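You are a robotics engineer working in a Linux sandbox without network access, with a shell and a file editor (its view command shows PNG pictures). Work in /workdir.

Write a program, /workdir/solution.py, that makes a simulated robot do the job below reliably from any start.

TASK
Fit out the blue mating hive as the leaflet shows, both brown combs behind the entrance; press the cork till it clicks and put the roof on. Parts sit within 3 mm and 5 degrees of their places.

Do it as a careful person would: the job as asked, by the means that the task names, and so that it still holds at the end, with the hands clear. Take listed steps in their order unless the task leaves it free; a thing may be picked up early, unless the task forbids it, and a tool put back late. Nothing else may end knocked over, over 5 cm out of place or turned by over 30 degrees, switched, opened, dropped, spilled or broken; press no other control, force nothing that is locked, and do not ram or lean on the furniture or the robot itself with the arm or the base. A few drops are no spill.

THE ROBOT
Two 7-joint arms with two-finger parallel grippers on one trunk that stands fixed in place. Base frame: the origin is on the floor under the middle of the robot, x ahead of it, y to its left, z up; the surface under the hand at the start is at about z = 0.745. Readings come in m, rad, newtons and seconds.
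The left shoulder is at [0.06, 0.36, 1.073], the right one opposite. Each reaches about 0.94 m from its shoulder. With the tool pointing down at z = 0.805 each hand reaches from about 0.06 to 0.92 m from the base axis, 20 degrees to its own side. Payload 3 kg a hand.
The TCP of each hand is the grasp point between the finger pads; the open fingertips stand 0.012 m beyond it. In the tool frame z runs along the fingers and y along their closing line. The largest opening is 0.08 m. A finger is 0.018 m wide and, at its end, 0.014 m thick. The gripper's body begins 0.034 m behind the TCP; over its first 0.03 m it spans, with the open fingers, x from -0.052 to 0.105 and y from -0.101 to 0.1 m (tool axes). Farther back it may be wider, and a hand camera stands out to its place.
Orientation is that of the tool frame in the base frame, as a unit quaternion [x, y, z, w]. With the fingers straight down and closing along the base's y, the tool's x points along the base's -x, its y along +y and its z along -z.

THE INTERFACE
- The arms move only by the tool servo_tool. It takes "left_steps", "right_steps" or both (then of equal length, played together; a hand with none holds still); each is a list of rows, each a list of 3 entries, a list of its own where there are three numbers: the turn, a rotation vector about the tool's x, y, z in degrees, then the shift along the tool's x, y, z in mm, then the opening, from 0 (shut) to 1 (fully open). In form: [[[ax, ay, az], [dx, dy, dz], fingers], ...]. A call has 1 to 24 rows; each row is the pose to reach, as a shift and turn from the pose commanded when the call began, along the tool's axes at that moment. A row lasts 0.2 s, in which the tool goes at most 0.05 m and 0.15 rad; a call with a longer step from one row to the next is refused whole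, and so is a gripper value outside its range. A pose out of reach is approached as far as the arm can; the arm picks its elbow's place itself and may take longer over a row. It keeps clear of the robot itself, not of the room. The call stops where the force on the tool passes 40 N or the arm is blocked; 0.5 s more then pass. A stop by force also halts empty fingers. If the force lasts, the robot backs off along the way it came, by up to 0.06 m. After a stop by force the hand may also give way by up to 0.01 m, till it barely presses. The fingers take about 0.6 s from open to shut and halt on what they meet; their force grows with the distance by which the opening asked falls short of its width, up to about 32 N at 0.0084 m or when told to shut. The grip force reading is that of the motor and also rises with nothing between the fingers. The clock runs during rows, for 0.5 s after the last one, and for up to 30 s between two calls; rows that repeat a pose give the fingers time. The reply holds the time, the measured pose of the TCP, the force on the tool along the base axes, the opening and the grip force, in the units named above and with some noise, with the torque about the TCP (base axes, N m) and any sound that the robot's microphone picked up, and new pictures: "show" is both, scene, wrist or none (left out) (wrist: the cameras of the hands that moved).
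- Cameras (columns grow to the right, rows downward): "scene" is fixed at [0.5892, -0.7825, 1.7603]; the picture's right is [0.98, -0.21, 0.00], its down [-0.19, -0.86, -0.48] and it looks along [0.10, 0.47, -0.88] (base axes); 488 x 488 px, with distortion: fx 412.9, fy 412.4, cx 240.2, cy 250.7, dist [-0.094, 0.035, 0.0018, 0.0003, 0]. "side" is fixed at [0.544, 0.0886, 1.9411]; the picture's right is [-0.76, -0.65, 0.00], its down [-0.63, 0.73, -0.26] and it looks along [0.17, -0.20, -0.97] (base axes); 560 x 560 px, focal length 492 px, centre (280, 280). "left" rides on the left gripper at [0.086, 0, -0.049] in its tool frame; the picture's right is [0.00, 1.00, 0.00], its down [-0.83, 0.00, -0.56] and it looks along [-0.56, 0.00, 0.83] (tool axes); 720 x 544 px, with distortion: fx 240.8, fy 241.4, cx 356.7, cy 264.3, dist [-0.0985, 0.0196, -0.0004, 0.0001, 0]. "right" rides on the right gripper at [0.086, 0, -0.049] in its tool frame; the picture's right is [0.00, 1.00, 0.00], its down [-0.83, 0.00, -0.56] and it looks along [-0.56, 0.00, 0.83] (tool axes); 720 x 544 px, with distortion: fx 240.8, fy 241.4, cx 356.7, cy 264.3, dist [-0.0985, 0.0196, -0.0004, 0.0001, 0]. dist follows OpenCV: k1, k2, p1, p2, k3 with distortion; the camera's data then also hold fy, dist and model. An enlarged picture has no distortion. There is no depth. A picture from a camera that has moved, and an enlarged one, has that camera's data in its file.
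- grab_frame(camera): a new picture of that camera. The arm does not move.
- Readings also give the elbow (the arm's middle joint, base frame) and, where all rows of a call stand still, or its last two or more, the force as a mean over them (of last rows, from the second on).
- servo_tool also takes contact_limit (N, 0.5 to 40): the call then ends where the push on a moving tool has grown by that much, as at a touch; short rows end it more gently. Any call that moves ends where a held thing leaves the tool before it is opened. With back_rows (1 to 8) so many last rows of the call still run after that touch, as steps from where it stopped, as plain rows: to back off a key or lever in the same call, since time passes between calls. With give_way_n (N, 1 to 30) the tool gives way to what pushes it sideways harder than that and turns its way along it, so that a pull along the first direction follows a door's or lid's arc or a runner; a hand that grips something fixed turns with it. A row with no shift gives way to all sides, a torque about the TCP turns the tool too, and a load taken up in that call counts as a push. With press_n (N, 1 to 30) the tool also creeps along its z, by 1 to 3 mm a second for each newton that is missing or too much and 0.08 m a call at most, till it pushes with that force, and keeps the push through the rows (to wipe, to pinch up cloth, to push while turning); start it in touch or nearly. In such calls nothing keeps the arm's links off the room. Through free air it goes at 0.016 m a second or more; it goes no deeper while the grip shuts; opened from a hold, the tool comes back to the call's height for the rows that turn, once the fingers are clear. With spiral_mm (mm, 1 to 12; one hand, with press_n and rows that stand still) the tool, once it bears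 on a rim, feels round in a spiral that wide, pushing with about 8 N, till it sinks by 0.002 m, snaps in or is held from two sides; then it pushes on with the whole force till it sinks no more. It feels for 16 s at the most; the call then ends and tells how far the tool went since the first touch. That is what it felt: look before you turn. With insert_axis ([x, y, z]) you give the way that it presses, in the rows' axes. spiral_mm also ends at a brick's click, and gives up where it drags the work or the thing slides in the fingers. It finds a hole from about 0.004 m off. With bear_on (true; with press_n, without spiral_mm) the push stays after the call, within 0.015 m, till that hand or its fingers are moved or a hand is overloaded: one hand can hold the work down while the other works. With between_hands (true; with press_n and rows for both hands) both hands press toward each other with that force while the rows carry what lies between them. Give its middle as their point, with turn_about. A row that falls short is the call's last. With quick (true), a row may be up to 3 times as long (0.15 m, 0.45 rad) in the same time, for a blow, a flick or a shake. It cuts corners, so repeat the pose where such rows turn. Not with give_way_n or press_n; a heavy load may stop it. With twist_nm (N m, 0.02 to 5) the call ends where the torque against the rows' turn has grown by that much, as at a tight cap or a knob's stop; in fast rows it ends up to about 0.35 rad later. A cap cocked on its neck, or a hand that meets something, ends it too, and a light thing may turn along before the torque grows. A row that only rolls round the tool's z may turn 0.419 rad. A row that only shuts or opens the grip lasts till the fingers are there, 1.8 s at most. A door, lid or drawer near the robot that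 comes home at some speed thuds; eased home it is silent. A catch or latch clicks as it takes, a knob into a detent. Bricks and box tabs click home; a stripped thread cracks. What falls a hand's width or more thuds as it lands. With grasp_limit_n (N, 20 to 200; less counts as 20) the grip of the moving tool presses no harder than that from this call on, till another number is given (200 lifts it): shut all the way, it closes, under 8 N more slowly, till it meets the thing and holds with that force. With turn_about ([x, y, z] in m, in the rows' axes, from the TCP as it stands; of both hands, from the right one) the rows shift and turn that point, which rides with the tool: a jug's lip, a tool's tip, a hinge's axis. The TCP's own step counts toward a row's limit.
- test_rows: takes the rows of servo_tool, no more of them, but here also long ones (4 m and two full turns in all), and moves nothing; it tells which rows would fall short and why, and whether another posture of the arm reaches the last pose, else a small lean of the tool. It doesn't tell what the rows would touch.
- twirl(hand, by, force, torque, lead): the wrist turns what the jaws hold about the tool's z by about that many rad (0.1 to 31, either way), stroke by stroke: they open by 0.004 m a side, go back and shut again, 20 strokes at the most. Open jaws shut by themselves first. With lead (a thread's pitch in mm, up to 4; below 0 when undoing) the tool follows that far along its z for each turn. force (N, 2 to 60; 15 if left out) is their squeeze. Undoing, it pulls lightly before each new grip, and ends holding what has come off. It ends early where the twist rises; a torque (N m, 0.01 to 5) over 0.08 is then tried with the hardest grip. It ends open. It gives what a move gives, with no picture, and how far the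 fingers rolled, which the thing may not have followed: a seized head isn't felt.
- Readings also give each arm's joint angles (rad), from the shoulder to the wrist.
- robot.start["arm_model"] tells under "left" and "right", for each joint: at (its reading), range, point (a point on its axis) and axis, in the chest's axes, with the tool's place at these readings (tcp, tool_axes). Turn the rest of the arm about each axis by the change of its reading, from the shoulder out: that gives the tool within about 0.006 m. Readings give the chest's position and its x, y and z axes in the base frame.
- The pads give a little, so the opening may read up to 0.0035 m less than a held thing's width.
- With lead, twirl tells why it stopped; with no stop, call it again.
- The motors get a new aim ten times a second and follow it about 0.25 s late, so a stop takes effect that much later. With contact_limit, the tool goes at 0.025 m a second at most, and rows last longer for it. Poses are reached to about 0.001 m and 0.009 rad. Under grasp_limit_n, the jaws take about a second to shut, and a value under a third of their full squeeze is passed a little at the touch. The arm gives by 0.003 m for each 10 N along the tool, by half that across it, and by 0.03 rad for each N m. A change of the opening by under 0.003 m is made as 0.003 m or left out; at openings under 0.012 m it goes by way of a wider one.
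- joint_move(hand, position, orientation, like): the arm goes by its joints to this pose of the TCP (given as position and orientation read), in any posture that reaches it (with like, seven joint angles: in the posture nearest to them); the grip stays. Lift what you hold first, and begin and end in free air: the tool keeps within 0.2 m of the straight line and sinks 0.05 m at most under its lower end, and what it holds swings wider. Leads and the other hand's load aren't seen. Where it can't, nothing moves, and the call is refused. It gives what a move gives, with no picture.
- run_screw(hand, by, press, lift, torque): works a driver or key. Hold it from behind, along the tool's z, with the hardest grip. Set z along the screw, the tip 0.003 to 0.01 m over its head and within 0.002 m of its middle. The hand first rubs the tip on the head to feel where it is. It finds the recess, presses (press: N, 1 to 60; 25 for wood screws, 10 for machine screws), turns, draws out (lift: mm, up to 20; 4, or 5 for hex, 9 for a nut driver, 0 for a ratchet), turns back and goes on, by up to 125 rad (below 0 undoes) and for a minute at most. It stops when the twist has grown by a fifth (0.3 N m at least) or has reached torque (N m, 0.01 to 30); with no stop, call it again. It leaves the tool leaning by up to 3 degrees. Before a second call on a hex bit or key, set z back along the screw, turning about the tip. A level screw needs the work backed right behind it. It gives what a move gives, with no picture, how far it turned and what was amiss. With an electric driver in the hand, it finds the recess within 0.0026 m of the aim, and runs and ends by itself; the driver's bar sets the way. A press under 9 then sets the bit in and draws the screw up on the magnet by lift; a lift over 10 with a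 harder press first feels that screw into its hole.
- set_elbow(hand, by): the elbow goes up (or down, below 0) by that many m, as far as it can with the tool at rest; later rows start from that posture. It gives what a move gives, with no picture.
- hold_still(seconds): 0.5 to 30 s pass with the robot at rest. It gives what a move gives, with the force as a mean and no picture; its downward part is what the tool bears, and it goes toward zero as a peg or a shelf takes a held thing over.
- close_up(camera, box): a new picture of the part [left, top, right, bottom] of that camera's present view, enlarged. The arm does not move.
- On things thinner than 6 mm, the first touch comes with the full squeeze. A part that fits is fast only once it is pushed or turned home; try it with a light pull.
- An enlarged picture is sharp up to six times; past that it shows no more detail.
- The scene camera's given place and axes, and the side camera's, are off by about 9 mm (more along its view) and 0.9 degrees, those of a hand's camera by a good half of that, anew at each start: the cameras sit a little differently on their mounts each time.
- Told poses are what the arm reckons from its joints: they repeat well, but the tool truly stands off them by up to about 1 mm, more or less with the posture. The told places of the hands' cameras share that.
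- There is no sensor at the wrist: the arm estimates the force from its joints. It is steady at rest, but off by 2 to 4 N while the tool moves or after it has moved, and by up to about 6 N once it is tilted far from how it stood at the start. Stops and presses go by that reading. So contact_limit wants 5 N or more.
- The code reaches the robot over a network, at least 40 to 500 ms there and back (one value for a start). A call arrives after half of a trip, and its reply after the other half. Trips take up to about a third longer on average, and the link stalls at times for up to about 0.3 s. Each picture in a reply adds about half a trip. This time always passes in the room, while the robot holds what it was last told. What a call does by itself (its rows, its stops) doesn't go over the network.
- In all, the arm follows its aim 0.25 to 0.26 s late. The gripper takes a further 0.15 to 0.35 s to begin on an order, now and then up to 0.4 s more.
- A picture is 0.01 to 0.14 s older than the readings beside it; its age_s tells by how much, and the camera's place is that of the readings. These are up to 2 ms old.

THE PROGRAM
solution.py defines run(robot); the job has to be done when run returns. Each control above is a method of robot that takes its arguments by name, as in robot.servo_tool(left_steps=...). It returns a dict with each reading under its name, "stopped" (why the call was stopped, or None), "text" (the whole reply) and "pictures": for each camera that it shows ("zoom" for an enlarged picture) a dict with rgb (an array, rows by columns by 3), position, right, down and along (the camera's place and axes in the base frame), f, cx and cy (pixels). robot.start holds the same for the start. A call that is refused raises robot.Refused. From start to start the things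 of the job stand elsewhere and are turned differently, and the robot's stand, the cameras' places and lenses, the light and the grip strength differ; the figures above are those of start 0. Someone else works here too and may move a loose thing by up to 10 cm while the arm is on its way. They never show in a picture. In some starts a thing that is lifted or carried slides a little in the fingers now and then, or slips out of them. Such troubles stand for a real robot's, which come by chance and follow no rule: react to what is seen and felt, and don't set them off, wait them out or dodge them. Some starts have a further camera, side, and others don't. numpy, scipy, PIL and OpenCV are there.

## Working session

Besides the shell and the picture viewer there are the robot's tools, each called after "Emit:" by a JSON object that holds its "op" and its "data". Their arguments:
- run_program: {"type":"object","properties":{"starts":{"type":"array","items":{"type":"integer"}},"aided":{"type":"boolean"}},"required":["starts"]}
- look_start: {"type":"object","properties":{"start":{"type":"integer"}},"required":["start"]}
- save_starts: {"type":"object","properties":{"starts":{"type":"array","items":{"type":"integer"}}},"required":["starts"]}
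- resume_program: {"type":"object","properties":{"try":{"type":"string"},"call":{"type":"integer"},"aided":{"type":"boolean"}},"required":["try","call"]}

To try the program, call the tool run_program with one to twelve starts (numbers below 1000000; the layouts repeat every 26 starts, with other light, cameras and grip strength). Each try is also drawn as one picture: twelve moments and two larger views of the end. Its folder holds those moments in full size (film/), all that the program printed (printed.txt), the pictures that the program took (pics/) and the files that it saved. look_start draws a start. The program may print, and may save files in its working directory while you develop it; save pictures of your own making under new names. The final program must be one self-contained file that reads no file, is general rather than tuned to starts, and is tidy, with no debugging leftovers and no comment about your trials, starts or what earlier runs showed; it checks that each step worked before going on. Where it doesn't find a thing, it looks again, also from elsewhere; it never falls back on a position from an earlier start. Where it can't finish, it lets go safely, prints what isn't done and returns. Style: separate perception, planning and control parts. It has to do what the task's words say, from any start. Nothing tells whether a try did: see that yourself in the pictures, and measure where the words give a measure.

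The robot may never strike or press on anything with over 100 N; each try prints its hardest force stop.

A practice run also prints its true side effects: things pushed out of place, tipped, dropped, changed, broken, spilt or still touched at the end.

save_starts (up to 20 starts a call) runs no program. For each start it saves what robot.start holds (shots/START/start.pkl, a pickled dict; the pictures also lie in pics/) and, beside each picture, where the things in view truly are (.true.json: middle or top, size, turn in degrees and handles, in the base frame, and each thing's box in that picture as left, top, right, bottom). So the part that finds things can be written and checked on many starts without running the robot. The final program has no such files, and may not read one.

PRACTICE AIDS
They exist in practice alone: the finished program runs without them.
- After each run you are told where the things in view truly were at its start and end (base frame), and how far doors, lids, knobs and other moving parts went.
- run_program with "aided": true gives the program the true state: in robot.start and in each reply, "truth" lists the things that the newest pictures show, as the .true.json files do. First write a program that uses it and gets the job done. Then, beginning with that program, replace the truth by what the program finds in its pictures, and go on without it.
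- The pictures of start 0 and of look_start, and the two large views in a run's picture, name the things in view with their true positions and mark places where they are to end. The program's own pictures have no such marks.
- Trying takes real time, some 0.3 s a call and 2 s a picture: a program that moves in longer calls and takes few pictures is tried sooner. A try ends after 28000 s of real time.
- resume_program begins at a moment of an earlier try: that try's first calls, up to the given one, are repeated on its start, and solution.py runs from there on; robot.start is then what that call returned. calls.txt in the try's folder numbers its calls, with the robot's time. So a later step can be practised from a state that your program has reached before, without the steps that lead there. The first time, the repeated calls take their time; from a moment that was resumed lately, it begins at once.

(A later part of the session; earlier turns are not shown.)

```bash
cd /workdir; cat src/g2_grasps.py src/g3_pushes.py src/h_arm.py
```

```text
# ======================================================================================
# Planning, part 3: grasps, and which one takes a part to its place
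# ======================================================================================

MOST_LEAN = 56 * DEG
CARRY_LEVEL = CLEAR_LEVEL + 0.08
STANDOFF = 30 * MM      # the last stretch to a grasp runs along the fingers
REGRASP_COST = 6.0


@dataclass(eq=False)
class Grasp:
    hold: np.ndarray        # the tool's pose in the thing's frame
    width: float
    opening: float
    cost: float = 0.0


def swept_points(width, opening):
    """Points in the space that the gripper passes through on its way in and while it shuts."""
    profile = [(x * half, z) for half, z in ((9.3, -50), (9.3, 9), (6.5, 11.8)) for x in (-1, 1)]
    lanes = Solid(prism(profile, (side * (width / 2 + 1), side * (opening / 2 + 15.3)), "robot") for side in (-1, 1))
    return np.vstack([lanes.skin(3.5 * MM), finger_solid(round(opening)).skin(6 * MM), PALM.skin(12 * MM)])


@functools.lru_cache(maxsize=None)
def grasps_of(kind):
    """All ways to take the thing at its sites, from every side and at three depths, that it leaves room for."""
    grasps = []
    for site in kind.sites:
        across, opening, tried = np.roll(site.closing, 1), max(site.width + site.play, 13), []
        for angle, flip, (depth, cost) in itertools.product(np.arange(0, 360, site.step) * DEG, (1, -1),
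                                                            ((8, 0.7), (5, 0.3), (1, 0.0))):
            closing, approach = flip * site.closing, rot(site.closing, angle) @ across
            hold = pose(np.column_stack([np.cross(closing, approach), closing, approach]),
                        (site.point - depth * approach) * MM)
            tried.append(Grasp(hold, site.width * MM, opening * MM, site.cost + cost))
        swept = apply_all(np.array([grasp.hold for grasp in tried]), swept_points(site.width, opening))
        grasps += itertools.compress(tried, kind.solid.gaps(swept, 1 * MM).min(1) > 0.4 * MM)
    return grasps


class Berth:
    """How the gripper fits round a thing at one pose, for each twin of that pose (rows) and each grasp (columns).

    It may let go up to drop above the pose, and from just above there its camera should see the target.
    """

    def __init__(self, name, at, grasps, relief, drop, target):
        self.twins = twins_of(name, at)
        self.tools = self.twins[:, None] @ np.array([grasp.hold for grasp in grasps])
        self.cost, self.rise = np.full(self.tools.shape[:2], np.inf), np.zeros(self.tools.shape[:2])
        openings = np.array([grasp.opening for grasp in grasps])
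        for opening in np.unique(openings):
            chosen = (lean_of(self.tools) < MOST_LEAN) & (openings == opening)
            self.rise[chosen] = np.maximum(relief.gripper_rise(self.tools[chosen], opening, 1), 0)
            chosen &= self.rise <= drop
            self.tools[chosen, 2, 3] += self.rise[chosen]
            low = self.tools[chosen]
            barred = np.maximum(*(relief.gripper_rise(low @ shift(z=-back), opening, 1)
                                  for back in (STANDOFF / 2, STANDOFF))) > 0
            tight = relief.gripper_rise(low, opening, 3) > 0
            eyes = apply_all(low, CAMERA_ON_TOOL[None, :3, 3])[:, 0] + EZ * max(target[2] - at[2, 3], 0.02)
            self.cost[chosen] = np.where(barred, np.inf, 1.2 * tight + 2.5 * relief.hides(eyes, target))
        self.cost += self.rise / (8 * MM) + [grasp.cost / 2 for grasp in grasps]

    def rating(self, chain):
        cost = self.cost + chain.strain(self.tools)
        chosen = np.isfinite(cost)
        if chosen.any():
            low, high = self.tools[chosen], self.tools[chosen]
            high[:, 2, 3] = CARRY_LEVEL
            cost[chosen] += np.where(chain.reaches(np.concatenate([low, high])).reshape(2, -1).all(0), 0, np.inf)
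        best = cost.argmin(0)
        return Rating(cost.min(0), self.twins[best])


@dataclass
class Rating:
    """For one arm and each grasp of a thing at a pose: what it costs, and the twin of that pose to use."""
    cost: np.ndarray
    twin: np.ndarray


@dataclass
class Leg:
    """One carry of a part: by which arm and grasp, from which pose and to which place."""
    cost: float
    arm: object
    grasp: Grasp
    start: np.ndarray
    where: Place


class Planner:
    """Finds how to bring one part to its place: in one carry, or by putting it down for a new grip."""

    def __init__(self, world, arms, name, final):
        self.world, self.arms, self.name, self.final = world, arms, name, final
        self.kind, self.relief = KINDS[name], Relief(world.without(name, *world.riders(name)))
        self.grasps = grasps_of(self.kind)

    def taking(self, at):
        body = body_of(self.name, at)
        return Berth(self.name, at, self.grasps, self.relief, 0, np.r_[body.middle[:2], body.corners[:, 2].max()])

    def putting(self, where, grasps):
        goal = self.world.goal(where)
        bottom = goal[:3, 3] if where.base else body_of(self.name, goal).middle
        return Berth(self.name, goal, grasps, self.relief, where.drop, bottom + EZ * (where.entry + 6 * MM))

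    def endings(self):
        berth = self.putting(self.final, self.grasps)
        return {arm: berth.rating(arm.chain).cost for arm in self.arms}

    def onward(self, at):
        """The cost of bringing the part from this pose to its place in one carry."""
        berth = self.taking(at)
        return min((berth.rating(arm.chain).cost + self.endings[arm]).min() for arm in self.arms)

    def stopovers(self):
        """Places to put the part down: its empty stands, and the roomiest level spot for each way to turn it."""
        world, solid = self.world, self.kind.solid
        taken = [body.middle for body in world.without(self.name)]
        for stand in world.stands(self.name):
            if min(norm(body_of(self.name, world.goal(stand)).middle - middle) for middle in taken) > 20 * MM:
                yield stand
        spots = table_spots(world.without(self.name), 15 * MM)
        spots[:, 2] = self.relief.under(spots)
        spots = spots[spots[:, 2] < TABLE + BOARD + 2 * MM]
        costs = remoteness(self.arms, spots) - self.relief.room(spots, 2 * BOARD) / (40 * MM)
        for up, yaw in itertools.product(self.kind.rests, np.arange(0, 360, 45) * DEG):
            poses = poses_at(set_down(solid, pose(rot(EZ, yaw) @ align(up, EZ)) @ shift(*-solid.centre), 0), spots)
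            footprints = apply_all(poses, solid.skin(solid.radius / 5))
            level = ((self.relief.under(footprints, 6).max(1) < spots[:, 2] + 1.5 * MM)
                     & (self.relief.under(footprints).min(1) > spots[:, 2] - 1.5 * MM))
            if level.any():
                yield Place(None, poses[level][costs[level].argmin()])

    def best_leg(self, grasps, holds):
        """The best first carry, given for each arm a Rating of how it can come to hold the part by these grasps."""
        def leg_to(where):
            berth, legs = self.putting(where, grasps), []
            base = self.world[where.base].pose if where.base else np.eye(4)
            for arm, hold in holds.items():
                putting = berth.rating(arm.chain)
                k = int((hold.cost + putting.cost).argmin())
                legs.append(Leg(hold.cost[k] + putting.cost[k], arm, grasps[k], hold.twin[k],
                                replace(where, seat=inverse(base) @ putting.twin[k])))
            return min(legs, key=lambda leg: leg.cost)

        best = leg_to(self.final)
        for where in self.stopovers() if best.cost > REGRASP_COST + 5 else ():
            leg = leg_to(where)
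            if leg.cost + REGRASP_COST < best.cost:
                leg.cost += REGRASP_COST + self.onward(self.world.goal(where))
                best = min(best, leg, key=lambda leg: leg.cost)
        return best if np.isfinite(best.cost) else None

    def from_table(self, failed):
        """Grasps that are like one that failed cost more."""
        at = self.world[self.name].pose
        berth = self.taking(at)
        berth.cost += [sum(1.5 * (angle_between(grasp.hold, other.hold) < 20 * DEG) + (grasp is other)
                           for other in failed) for grasp in self.grasps]
        holds = {arm: berth.rating(arm.chain) for arm in self.arms}
        able = np.isfinite([hold.cost for hold in holds.values()]).any(0)
        if not able.any():
            return None
        holds = {arm: Rating(hold.cost[able], hold.twin[able]) for arm, hold in holds.items()}
        return self.best_leg(list(itertools.compress(self.grasps, able)), holds)

    def from_hand(self, arm):
        grasp = replace(arm.grasp, hold=inverse(arm.held.pose))
        return self.best_leg([grasp], {arm: Rating(np.zeros(1), arm.load.pose[None])})
# ======================================================================================
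# Planning, part 4: pressing on things and moving them along the table
# ======================================================================================

TELLING_PARTS = ("feeder", "excluder", "yellow frame 1", "gate", "inner cover", "cell holder", "cork", "roof")


def fingertip_poses(arm, relief, point):
    """Tool poses that set the shut fingertips on a point, and their costs."""
    outward = rot(EZ, arm.chain.bearing(point)) @ EX
    tools = np.array([tool_pose(point, heading * DEG, np.sin(lean * DEG) * outward - np.cos(lean * DEG) * EZ)
                      for lean in (0, 10, 20, 30, 40) for heading in range(0, 360, 15)])
    tips = apply_all(tools, finger_solid(0).points)
    lowest = tips[..., 2] < tips[..., 2].min(1, keepdims=True) + 0.5 * MM
    tools[:, :3, 3] += point - (tips * lowest[..., None]).sum(1) / lowest.sum(1, keepdims=True)
    high = tools.copy()
    high[:, 2, 3] = CLEAR_LEVEL + 0.05
    able = arm.chain.reaches(tools) & arm.chain.reaches(high) & (relief.gripper_rise(tools, 0, 1) < 3 * MM)
    return tools, np.where(able, arm.chain.strain(tools), np.inf)


def fingertip_pose(arms, relief, *points):
    """The arm and the tool pose that best set the shut fingertips on one of these points."""
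    options = [(costs.min(), arm, tools[costs.argmin()]) for arm in arms for point in points
               for tools, costs in [fingertip_poses(arm, relief, point)]]
    cost, arm, tool = min(options, key=lambda option: option[0])
    if not np.isfinite(cost):
        raise Setback("no hand can get at it")
    return arm, tool


def way_into_reach(arms, body):
    """The arm nearest to a thing, and the way toward it that brings the thing into easy reach."""
    arm = min(arms, key=lambda arm: arm.chain.span(body.middle))
    return arm, -rot(EZ, arm.chain.bearing(body.middle)) @ EX * max(arm.chain.span(body.middle) - 0.775, 0)


def plan_drag(world, arm, name, way):
    """The tool's pose for pressing on a thing's top so that it trails the fingertips along this way."""
    body, relief = world[name], Relief(world.without())
    points = body.middle + np.arange(0, body.solid.radius, 4 * MM)[:, None] * unit(way)
    points[:, 2] = relief.under(points)
    on_top = points[body.solid.gaps(apply(inverse(body.pose), points), 5 * MM) < 1 * MM]
    return fingertip_pose([arm], relief, on_top[max(len(on_top) - 6, 0)])[1]


def trouble_with(world, arms, at):
    """How hard the parts that are still to come would be to fit with the hive at this pose."""
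    trial, total = world.copy(), 0.0
    trial.put("hive", at)
    for name, where in LEAFLET.items():
        if name in TELLING_PARTS and name in trial.bodies and trial.bases.get(name) != where.base:
            planner, start = Planner(trial, arms, name, where), trial[name].pose
            if KINDS[name].lid:
                start = moved(start, way_into_reach(arms, trial[name])[1])
            ending = min(costs.min() for costs in planner.endings.values())
            total += min(planner.onward(start), ending + 2 * REGRASP_COST, 50)
        trial.put(name, trial.goal(where))
        trial.bases[name] = where.base
    return total


def hive_moves(world, arms):
    """For each of some turns, the roomiest pose in reach that the hive can be slid to; the easiest first."""
    hive, others = world["hive"], world.without("hive", *world.riders("hive"))
    drawn = [body.at(moved(body.pose, way_into_reach(arms, body)[1])) for body in others if KINDS[body.name].lid]
    relief, later = Relief(others), Relief(others + drawn)
    rim = hive.solid.skin(6 * MM)
    rim = rim[(rim[:, 2] < 5 * MM) & (np.abs(rim[:, :2]) > (0.11, 0.055)).any(1)] * (1, 1, 0)
    spots, moves = table_spots(world.without(), 15 * MM), []
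    for turn in np.array([0, -20, 20, -45, 45, -70, 70, -100, 100]) * DEG:
        poses = poses_at(pose(rot(EZ, yaw_of(hive.pose) + turn)), spots)
        room = later.room(apply_all(poses, rim), 2 * MM).min(1)
        costs = (4 * remoteness(arms, spots) + 3 * ramp(room, 60 * MM, 0) + abs(turn)
                 + 3 * np.linalg.norm(spots - hive.pose[:3, 3], axis=1) + 9 * (room < 8 * MM))
        for k in np.argsort(costs)[:40]:
            path = np.array([between(hive.pose, poses[k], share) for share in np.linspace(0.1, 1, 16)])
            if relief.under(apply_all(path, rim), 2).max() < TABLE + 2 * MM:
                moves.append((costs[k], poses[k]))
                break
    return [at for _, at in sorted(moves, key=lambda move: move[0])]


def plan_hive_move(world, arms, failed):
    """The leg that slides the hive to where the job is plainly easier, or None."""
    least, best = trouble_with(world, arms, world["hive"].pose) - REGRASP_COST, None
    for at in hive_moves(world, arms)[:6]:
        trouble = trouble_with(world, arms, at) + angle_between(at, world["hive"].pose)
        leg = Planner(world, arms, "hive", Place(None, at)).from_table(failed) if trouble < least else None
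        if leg:
            least, best = trouble, leg
    return best
# ======================================================================================
# Control, part 1: one arm with its gripper and camera
# ======================================================================================

WIDEST = 80 * MM
MOST_ROWS = 24
CAMERA_ON_TOOL = pose(np.array([[0, 1, 0], [-0.8275, 0, -0.5614], [-0.5614, 0, 0.8275]]).T, (0.08635, 0, -0.0484))


class Setback(Exception):
    """A step went wrong in a way that another try may mend."""


class Arm:
    def __init__(self, robot, side):
        self.robot, self.side = robot, side
        self.chain = Chain(robot.start, side)
        self.lens = robot.start["pictures"][side]
        self.mount = Mount((4 * MM, 4 * MM, 8 * MM), 0.6 * DEG)
        self.read(robot.start)
        self.aim, self.opening = self.tool, WIDEST
        self.held = None        # a Body in the tool's frame
        self.grasp = None

    def read(self, reply):
        turn = Rotation.from_quat(reply[self.side + "_orientation"]).as_matrix()
        self.tool = pose(turn, reply[self.side + "_position"])
        self.width = reply[self.side + "_width"]
        self.force = np.array(reply[self.side + "_ft_force"])
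        self.reply = reply

    @property
    def load(self):
        return self.held.at(self.tool @ self.held.pose) if self.held else None

    @property
    def parts(self):
        return [Body("gripper", gripper_solid(self.width), self.tool), *filter(None, [self.load])]

    @property
    def holding(self):
        """Whether the jaws stand as far apart as the thing between them is wide."""
        return self.held is not None and abs(self.width - self.grasp.width) < min(4 * MM, 0.75 * self.grasp.width)

    def play(self, poses, **options):
        """Lead the tool through these poses; tells whether it was stopped on the way."""
        for first in range(0, len(poses), MOST_ROWS):
            part, back = poses[first:first + MOST_ROWS], inverse(self.aim)
            rows = [[(rotvec(back @ step) / DEG).tolist(), ((back @ step)[:3, 3] / MM).tolist(),
                     float(self.opening / WIDEST)] for step in part]
            try:
                self.read(self.robot.servo_tool(**{self.side + "_steps": rows}, **options))
            except self.robot.Refused as refusal:
                raise Setback(f"the {self.side} arm refused a move: {refusal}") from refusal
            short = distance(self.tool, part[-1]) > 8 * MM or angle_between(self.tool, part[-1]) > 4 * DEG
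            if self.reply["stopped"] or short:
                self.aim = self.tool
                return True
            self.aim = part[-1]
        return False

    def move(self, poses):
        """A move through free air."""
        if self.play(poses):
            raise Setback(f"the {self.side} arm did not get there: {self.reply['stopped'] or 'out of reach'}")

    def feel(self, poses, limit=8):
        """A slow move that ends at a touch; tells whether there was one."""
        return self.play(poses, contact_limit=limit)

    def set_fingers(self, opening, **options):
        self.opening = float(np.clip(opening, 0, WIDEST))
        self.play([self.aim], **options)

    def aim_for(self, tool):
        """The pose to ask for, near the present one, so that the tool comes to rest at this one."""
        return tool @ inverse(self.tool) @ self.aim

    def look(self, points=None, margin=12 * MM):
        """An enlarged picture around these points, or of all that lies above the fingers."""
        size = np.array(self.lens["rgb"].shape[1::-1])
        low, high = size * (0.16, 0), size * (0.84, 0.68)
        if points is not None:
            local = apply(inverse(self.tool @ CAMERA_ON_TOOL @ self.mount.correction), points)
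            flat = capped(local[:, :2] / np.maximum(local[:, 2:], 0.01), 1.6)
            radius = (flat ** 2).sum(1, keepdims=True)
            bend = self.lens.get("dist", (0, 0))
            pixels = self.lens["f"] * flat * (1 + bend[0] * radius + bend[1] * radius ** 2)
            pixels += (self.lens["cx"], self.lens["cy"])
            rim = self.lens["f"] * margin / max(np.median(local[:, 2]), 0.05)
            low, high = np.clip(pixels.min(0) - rim, 0, size), np.clip(pixels.max(0) + rim, 0, size)
        half = np.maximum((high - low) / 2, size / 12)
        middle = np.clip((low + high) / 2, half, size - half)
        corners = [int(value) for value in (*(middle - half), *(middle + half))]
        view = View(self.robot.close_up(camera=self.side, box=corners)["pictures"]["zoom"], self.mount)
        self.tool = view.told @ inverse(CAMERA_ON_TOOL)
        view.robot_parts = self.parts
        return view
```

```bash
cd /workdir; cat src/i_mover.py src/j_skills.py src/k_job.py
```

```text
# ======================================================================================
# Control, part 2: moving about, and taking the pictures that perception needs
# ======================================================================================

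SURVEY_SPOTS = {"left": ((0.85, 0.28), (0.74, 0.05)), "right": ((0.74, -0.15), (0.85, -0.4), (0.74, -0.6))}
SURVEY_ORDER = ("hive", "frame board", "feeder", "fondant", "gate", "cell holder", "cork", "excluder",
                "yellow frame 1", "yellow frame 2", "yellow frame 3", "brown comb 1", "brown comb 2",
                "roof", "inner cover", "roof board")


class Mover:
    """Takes one arm at a time over the table; the other one waits at its side."""

    def __init__(self, robot, world):
        self.world = world
        self.arms = [Arm(robot, side) for side in ("left", "right")]

    def other(self, arm):
        return self.arms[arm is self.arms[0]]

    def over(self, arm, tool):
        return at_least(tool, safe_level(arm, [tool], self.world.ceiling))

    def rise(self, arm):
        goal = self.over(arm, arm.aim)
        if distance(arm.aim, goal) > 1 * MM:
            arm.move(line(arm.aim, goal))

    def fly(self, arm, goal):
        way = arm.chain.sweep(arm.aim, goal)
        level = safe_level(arm, [way(share) for share in np.linspace(0, 1, 9)], self.world.ceiling)
        stops = [arm.aim, at_least(arm.aim, level), at_least(goal, level), goal]
        stretches = [(start, end) for start, end in zip(stops, stops[1:]) if not np.allclose(start, end, atol=1e-4)]
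        arm.move([row for stretch in stretches for row in eased(arm.chain.sweep(*stretch))])

    def park(self, arm):
        if distance(arm.aim, parking_pose(arm)) > 10 * MM:
            self.fly(arm, parking_pose(arm))

    def travel(self, arm, goal):
        """To this pose, or to above it where it lies among the things."""
        if in_the_way(self.other(arm), arm.aim, goal):
            self.park(self.other(arm))
        self.fly(arm, self.over(arm, goal))

    def lower(self, arm, goal, *further):
        """Across to above this pose, then down to it and on through any further ones, by feel."""
        stops = [at_least(goal, arm.aim[2, 3]), goal, *further]
        rows = creep(arm.aim, stops[0], 4 * MM)
        for start, end in zip(stops, stops[1:]):
            rows += creep(start, end, 3.5 * MM if end is stops[-1] and further else 5 * MM)
        if arm.feel(rows):
            raise Setback(f"the {arm.side} hand touched something on its way down")

    def nearest(self, point):
        """The arm that holds something, else the one that has this point best in its range."""
        return min(self.arms, key=lambda arm: (not arm.held, arm.chain.span(point)))


class Scout:
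    """Looks for things with the hand cameras."""

    def __init__(self, mover):
        self.mover, self.world = mover, mover.world

    def snap(self, arm, target, heading, height, points=None, margin=12 * MM, relief=None):
        """A list with one view of the target, or with none if the arm can't get one."""
        tool = viewpoint(arm, target, heading, height, self.world.ceiling, relief)
        if tool is None:
            return []
        self.mover.travel(arm, tool)
        return [arm.look(points, margin)]

    def overview(self, heading=0.0):
        """Views of the whole table."""
        loaded = [arm for arm in self.mover.arms if arm.held]
        return [view for arm in self.mover.arms for spot in SURVEY_SPOTS[arm.side]
                for view in self.snap((loaded or [arm])[0], np.r_[spot, TABLE], heading, 0.36)]

    def circle(self, arm, body, turns, height, margin=12 * MM):
        """Views of a thing from several sides."""
        top = np.r_[body.middle[:2], body.corners[:, 2].max()]
        relief = Relief(self.world.without(body.name, *self.world.riders(body.name)))
        return [view for turn in turns for view in self.snap(
            arm, top, arm.chain.bearing(top) + turn * DEG, height, body.corners, margin, relief)]

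    def calibrate(self, arm):
        """Learn how the camera sits on the hand, from the hive seen from three sides; tells whether it worked."""
        hive = self.world["hive"]
        views = self.circle(arm, hive, (-65, 0, 65), 0.18)
        results = []
        for turn in (0, np.pi):
            arm.mount.error = np.zeros(6)
            estimate = Estimate(hive.at(hive.pose @ pose(rot(EZ, turn))), doubt(15, 0.05, 0.02, 5))
            for _ in range(3):
                fit([estimate], views, (), (12, 8, 5, 3, 2, 1.2, 0.7, 0.6), [arm.mount], 200)
            results.append((estimate, arm.mount.error))
        best, arm.mount.error = max(results, key=lambda result: result[0].support)
        checks = [Estimate(best.body, doubt(0.1, 0.1, 0.1, 0.1)) for _ in views]
        for check, view in zip(checks, views):
            fit([check], [view], (), (0.6,))
        if len(views) < 2 or min(check.support for check in checks) < 0.5:
            arm.mount.error = np.zeros(6)
            return False
        self.world.put("hive", best.body.pose)
        return True

    def survey(self):
        """Find the hive, set up both cameras on it, and note where everything else is."""
        waiting, views = self.mover.arms[::-1], []
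        for heading in (0, 0, 70 * DEG, -70 * DEG):
            views = self.overview(heading)
            if locate(self.world, "hive", views):
                first_seen = self.world["hive"].pose
                waiting = list(itertools.dropwhile(self.calibrate, waiting))
                if not waiting and alike("hive", first_seen, self.world["hive"].pose, 15 * MM):
                    break
        if waiting:
            raise Setback("the hive was not found")
        for name in SURVEY_ORDER[1:]:
            locate(self.world, name, views)

    def inspect(self, name):
        """A close look from several sides at a thing that is roughly known; tells whether it is there."""
        body = self.world[name]
        arm, views = self.mover.nearest(body.middle), []
        for turns, margin in (((-45, 45), 40 * MM), ((-100, 0, 100), 110 * MM)):
            views += self.circle(arm, body, turns, 0.11 + body.solid.radius * 0.6, margin)
            if locate(self.world, name, views) > 0.45:
                return True
        return locate(self.world, name, views) > 0

    def find(self, name):
        """Look for a thing where it was last, then all over the table from one side after another."""
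        found = name in self.world.bodies and self.inspect(name)
        for heading in (0, 70 * DEG, -70 * DEG):
            if not found:
                views = self.overview(heading)
                for other in SURVEY_ORDER:
                    if other != name and other in self.world.bodies and other not in self.world.bases:
                        follow(self.world, other, views)
                found = locate(self.world, name, views) and self.inspect(name)
        if not found:
            raise Setback(f"the {name} was not found")
        self.world.unsure.discard(name)

    def sight(self, arm, name):
        """Check from where the arm stands that a thing hasn't moved."""
        if not follow(self.world, name, [arm.look(self.world[name].corners, 30 * MM)]):
            self.world.unsure |= {name, self.world.root(name)}
            raise Setback(f"the {name} is not where it was")

    def side_view(self, arm, root):
        """A list with a view, by the idle arm, of the part in this arm's hand and the thing below it; or with none."""
        other, load = self.mover.other(arm), arm.load
        if not watches(other.aim, load.middle):
            tool = watching_pose(other, load.middle, arm.tool[:3, 1], self.world.ceiling)
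            if tool is None:
                return []
            self.mover.fly(other, tool)
        view = other.look(np.vstack([load.corners, self.world[root].corners]), 5 * MM)
        view.robot_parts += arm.parts
        return [view] if pin(view, self.world[root], self.world.without()) else []

    def take_aim(self, arm, where):
        """Measure where the base stands and how the part, now above its seat, sits in the fingers."""
        world, load = self.world, arm.load
        views = [arm.look(np.vstack([load.corners, load.at(world.goal(where)).corners]), 20 * MM)]
        if where.base and not KINDS[load.name].lid:
            self.confirm(where.base, views)
            views += self.side_view(arm, world.root(where.base))
        load = fit_load(arm.load, arm.tool, views, world.without()).body
        arm.held = load.at(inverse(arm.tool) @ load.pose)

    def confirm(self, base, views):
        if not follow_base(self.world, base, views):
            self.world.unsure.add(self.world.root(base))
            raise Setback(f"the {self.world.root(base)} is not where it was")
# ======================================================================================
# Control, part 3: picking, inserting, pressing and dragging
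# ======================================================================================

HIVE_TOP = TABLE + KINDS["hive"].solid.high[2]
SIDESTEPS = np.array([(0, 0, 0), (0, 0, 0), (0.8, 0.8, 0), (-0.8, -0.8, 0), (0.8, -0.8, 0), (-0.8, 0.8, 0)]) * MM


class Hands:
    def __init__(self, scout):
        self.scout, self.mover, self.world = scout, scout.mover, scout.world

    def grip(self, arm, name, start, grasp):
        """Shut the jaws on a thing; start is the twin of its pose that the grasp refers to."""
        world = self.world
        twin = inverse(world[name].pose) @ start
        arm.opening = grasp.opening
        self.mover.travel(arm, start @ grasp.hold @ shift(z=-STANDOFF))
        self.scout.sight(arm, name)
        tool = arm.aim_for(world[name].pose @ twin @ grasp.hold)
        world.unsure.add(name)
        self.mover.lower(arm, tool @ shift(z=-STANDOFF), tool)
        arm.set_fingers(0, grasp_limit_n=KINDS[name].squeeze)
        arm.held, arm.grasp = body_of(name, inverse(grasp.hold)), grasp
        if not arm.holding:
            self.let_go(arm)
            raise Setback(f"the jaws missed the {name}")
        world.unsure.discard(name)

    def let_go(self, arm):
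        arm.held = None
        arm.set_fingers(max(arm.grasp.opening, arm.width + 4 * MM))
        back = arm.aim @ shift(z=-STANDOFF)
        arm.move(creep(arm.aim, back, 8 * MM) + line(back, self.mover.over(arm, moved(back, EZ * 45 * MM))))

    def pick(self, name, leg):
        arm = leg.arm
        self.grip(arm, name, leg.start, leg.grasp)
        self.world.take(name)
        loose = moved(arm.aim, EZ * 20 * MM)
        arm.move(creep(arm.aim, loose, 5 * MM) + line(loose, self.mover.over(arm, loose)))

    def tool_for(self, arm, where, height):
        """The tool's pose that has the part this far above its seat."""
        return moved(self.world.goal(where) @ inverse(arm.held.pose), EZ * height)

    def line_up(self, arm, where, height):
        """Bring the part to this height above its seat, and measure there how the two stand."""
        goal = self.tool_for(arm, where, height)
        if distance(goal, arm.aim) > 0.2 * MM:
            self.mover.lower(arm, goal)
        self.scout.take_aim(arm, where)

    def look_past(self, arm, where):
        """Measure the base from beside it, since a lid in the hand hides it."""
        base, views = self.world[where.base], []
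        above = self.mover.over(arm, self.tool_for(arm, where, 0))
        sides = np.array([moved(above, side * 0.125 * base.pose[:3, 1]) for side in (-1, 1)])
        for tool in sides[arm.chain.reaches(sides)]:
            self.mover.travel(arm, tool)
            views.append(arm.look(base.corners))
        self.scout.confirm(where.base, views)

    def release_height(self, arm, where):
        """How far above the seat the fingers have room to open."""
        relief = Relief(self.world.without())
        rise = float(relief.gripper_rise(self.tool_for(arm, where, 0)[None], arm.grasp.opening, 1)[0])
        if rise > where.drop + 3 * MM:
            raise Setback(f"the {arm.held.name} has shifted in the fingers")
        return max(rise, 0.4 * MM)

    def deliver(self, leg):
        """Carry the part in the hand to the leg's place, put it in and let go."""
        arm, where, name = leg.arm, leg.where, leg.arm.held.name
        if where.base and KINDS[name].lid:
            self.look_past(arm, where)
        self.mover.travel(arm, self.tool_for(arm, where, where.entry + 20 * MM))
        clear = HIVE_TOP + 12 * MM - body_of(name, self.world.goal(where)).corners[:, 2].min()
        if clear > where.entry + 25 * MM:
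            self.line_up(arm, where, clear)
        for sidestep in SIDESTEPS:
            self.line_up(arm, where, where.entry + 6 * MM)
            if self.insert(arm, where, sidestep):
                self.world.put(name, self.world.goal(where))
                self.let_go(arm)
                return
        raise Setback(f"the {name} did not go in")

    def insert(self, arm, where, sidestep):
        """One straight way down from above the seat; tells whether the part got there, and draws it back if not."""
        rise = self.release_height(arm, where)
        heights = np.unique(np.maximum([where.entry + 4 * MM, where.entry - 6 * MM, rise + 4 * MM, rise], rise))[::-1]
        stops = [moved(arm.aim_for(self.tool_for(arm, where, height)), sidestep) for height in heights]
        arm.move(creep(arm.aim, stops[0], 2 * MM) + stops[:1])
        rows = []
        for start, end in zip(stops, stops[1:]):
            rows += creep(start, end, 1.5 * MM if start is stops[0] or end is stops[-1] else 5 * MM)
        arm.feel(rows)
        if not arm.holding:
            raise Setback(f"the {arm.held.name} left the fingers")
        if arm.tool[2, 3] - stops[-1][2, 3] < 2.5 * MM:
            return True
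        arm.move(creep(arm.aim, at_least(arm.aim, stops[0][2, 3] + 2 * MM), 4 * MM))
        return False

    def touch(self, arm, tool):
        """Set the shut fingertips on what lies at this pose's tip."""
        arm.opening = 0
        self.mover.travel(arm, tool)
        self.mover.lower(arm, moved(tool, EZ * 6 * MM))
        return arm.feel(creep(arm.aim, moved(tool, -EZ * 5 * MM), 1.2 * MM), 6)

    def press(self, name, force):
        """Press a part down into its seat with the shut fingertips; tells whether it clicked."""
        body = self.world[name]
        top = np.r_[body.middle[:2], body.corners[:, 2].max()]
        arm, tool = fingertip_pose(self.mover.arms, Relief(self.world.without()), top)
        self.touch(arm, tool)
        clicked = False
        for _ in range(3):
            down = (-EZ @ arm.aim[:3, :3]).tolist()
            arm.play([arm.aim] * 6, press_n=force, insert_axis=down)
            arm.aim = arm.tool
            clicked = "click" in arm.reply["text"].lower()
            if clicked:
                break
        self.mover.rise(arm)
        return clicked

    def drag(self, name):
        """Draw a thing that is out of reach nearer, with the shut fingertips pressed on its top."""
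        arm, tool, way = plan_drag(self.world, self.mover.arms, name)
        self.world.unsure.add(name)
        if self.touch(arm, tool):
            for share in (0, 0.5, 0.5):
                down = (-EZ @ arm.aim[:3, :3]).tolist()
                rows = creep(arm.aim, moved(arm.aim, share * way), 3 * MM)
                arm.play(rows + rows[-1:] * 2, press_n=8, insert_axis=down)
                arm.aim = arm.tool
            self.world.put(name, moved(self.world[name].pose, way))
        self.mover.rise(arm)
# ======================================================================================
# The job: the leaflet's steps, each one checked
# ======================================================================================

MOST_TRIES = 9
CORK_PUSH = 28


class Job:
    def __init__(self, robot):
        self.world = World()
        self.mover = Mover(robot, self.world)
        self.scout = Scout(self.mover)
        self.hands = Hands(self.scout)
        self.done = []

    @property
    def loaded_arm(self):
        return next((arm for arm in self.mover.arms if arm.held), None)

    def refresh(self, name):
        """Find again whatever may have moved, and the part that is needed next."""
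        world = self.world
        if name not in world.bodies and not self.loaded_arm:
            world.unsure.add(name)
        for other in SURVEY_ORDER:
            if other in world.unsure:
                self.scout.find(other)

    def check_seat(self, name, where, arm):
        """Look at a part that was let go at a place, in doubt also from two sides; tells whether it sits there."""
        world, body = self.world, self.world[name]
        views = [arm.look(body.corners, 30 * MM)]
        for least_support in (0.5, FAIR_SUPPORT):
            if where.base:
                follow_base(world, where.base, views)
            estimate = fit_seated(world, name, where, views)
            there = estimate.support > least_support or colour_share(estimate.body, views, world.without()) > 0.5
            seated = there and is_down(estimate.body, world.goal(where))
            if seated or len(views) > 1:
                break
            views += self.scout.circle(arm, body, (-45, 45), 0.1 + 0.4 * body.solid.radius, 30 * MM)
        world.put(name, estimate.body.pose)
        if seated and where.base:
            world.bases[name] = where.base
        if not seated and estimate.support < GOOD_SUPPORT:
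            world.unsure.add(name)
        return seated

    def carry(self, name, failed):
        """Bring a part one leg nearer to its place; tells whether it now sits there."""
        final = LEAFLET[name]
        planner, arm = Planner(self.world, self.mover.arms, name, final), self.loaded_arm
        leg = planner.from_hand(arm) if arm else planner.from_table(failed)
        if leg is None and not arm:
            self.hands.drag(name)
            return False
        if leg is None:
            raise Setback("there is no way to put it down")
        if not arm:
            failed.append(leg.grasp)
            self.hands.pick(name, leg)
        self.hands.deliver(leg)
        failed.clear()
        return self.check_seat(name, leg.where, leg.arm) and leg.where.base == final.base

    def recover(self):
        """After a setback: note a part that was lost, and draw the hands up."""
        for arm in self.mover.arms:
            if arm.held and not arm.holding:
                self.world.put(arm.held.name, set_down(arm.held.solid, arm.load.pose, TABLE + BOARD))
                self.world.unsure.add(arm.held.name)
                arm.held = None
            self.mover.rise(arm)

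    def step(self, name):
        """Tells whether the part came to sit in its place."""
        failed = []
        if name in self.world.bodies and name not in self.world.bases and tilt_of(self.world[name].pose) > 15 * DEG:
            self.world.unsure.add(name)
        for _ in range(MOST_TRIES):
            try:
                self.refresh(name)
                if self.carry(name, failed):
                    return name != "cork" or self.hands.press(name, CORK_PUSH)
            except Setback as setback:
                print(f"{name}: {setback}")
                self.recover()
        return False

    def run(self):
        self.scout.survey()
        for name in LEAFLET:
            if not self.step(name):
                break
            self.done.append(name)

    def finish(self):
        for arm in self.mover.arms:
            self.mover.park(arm)
        missing = [name for name in LEAFLET if name not in self.done]
        print("Not done: " + ", ".join(missing) if missing else "The hive is fitted out.")


def run(robot):
    job = Job(robot)
    try:
        job.run()
    except Setback as setback:
        print(f"Stopped: {setback}")
    job.finish()
```

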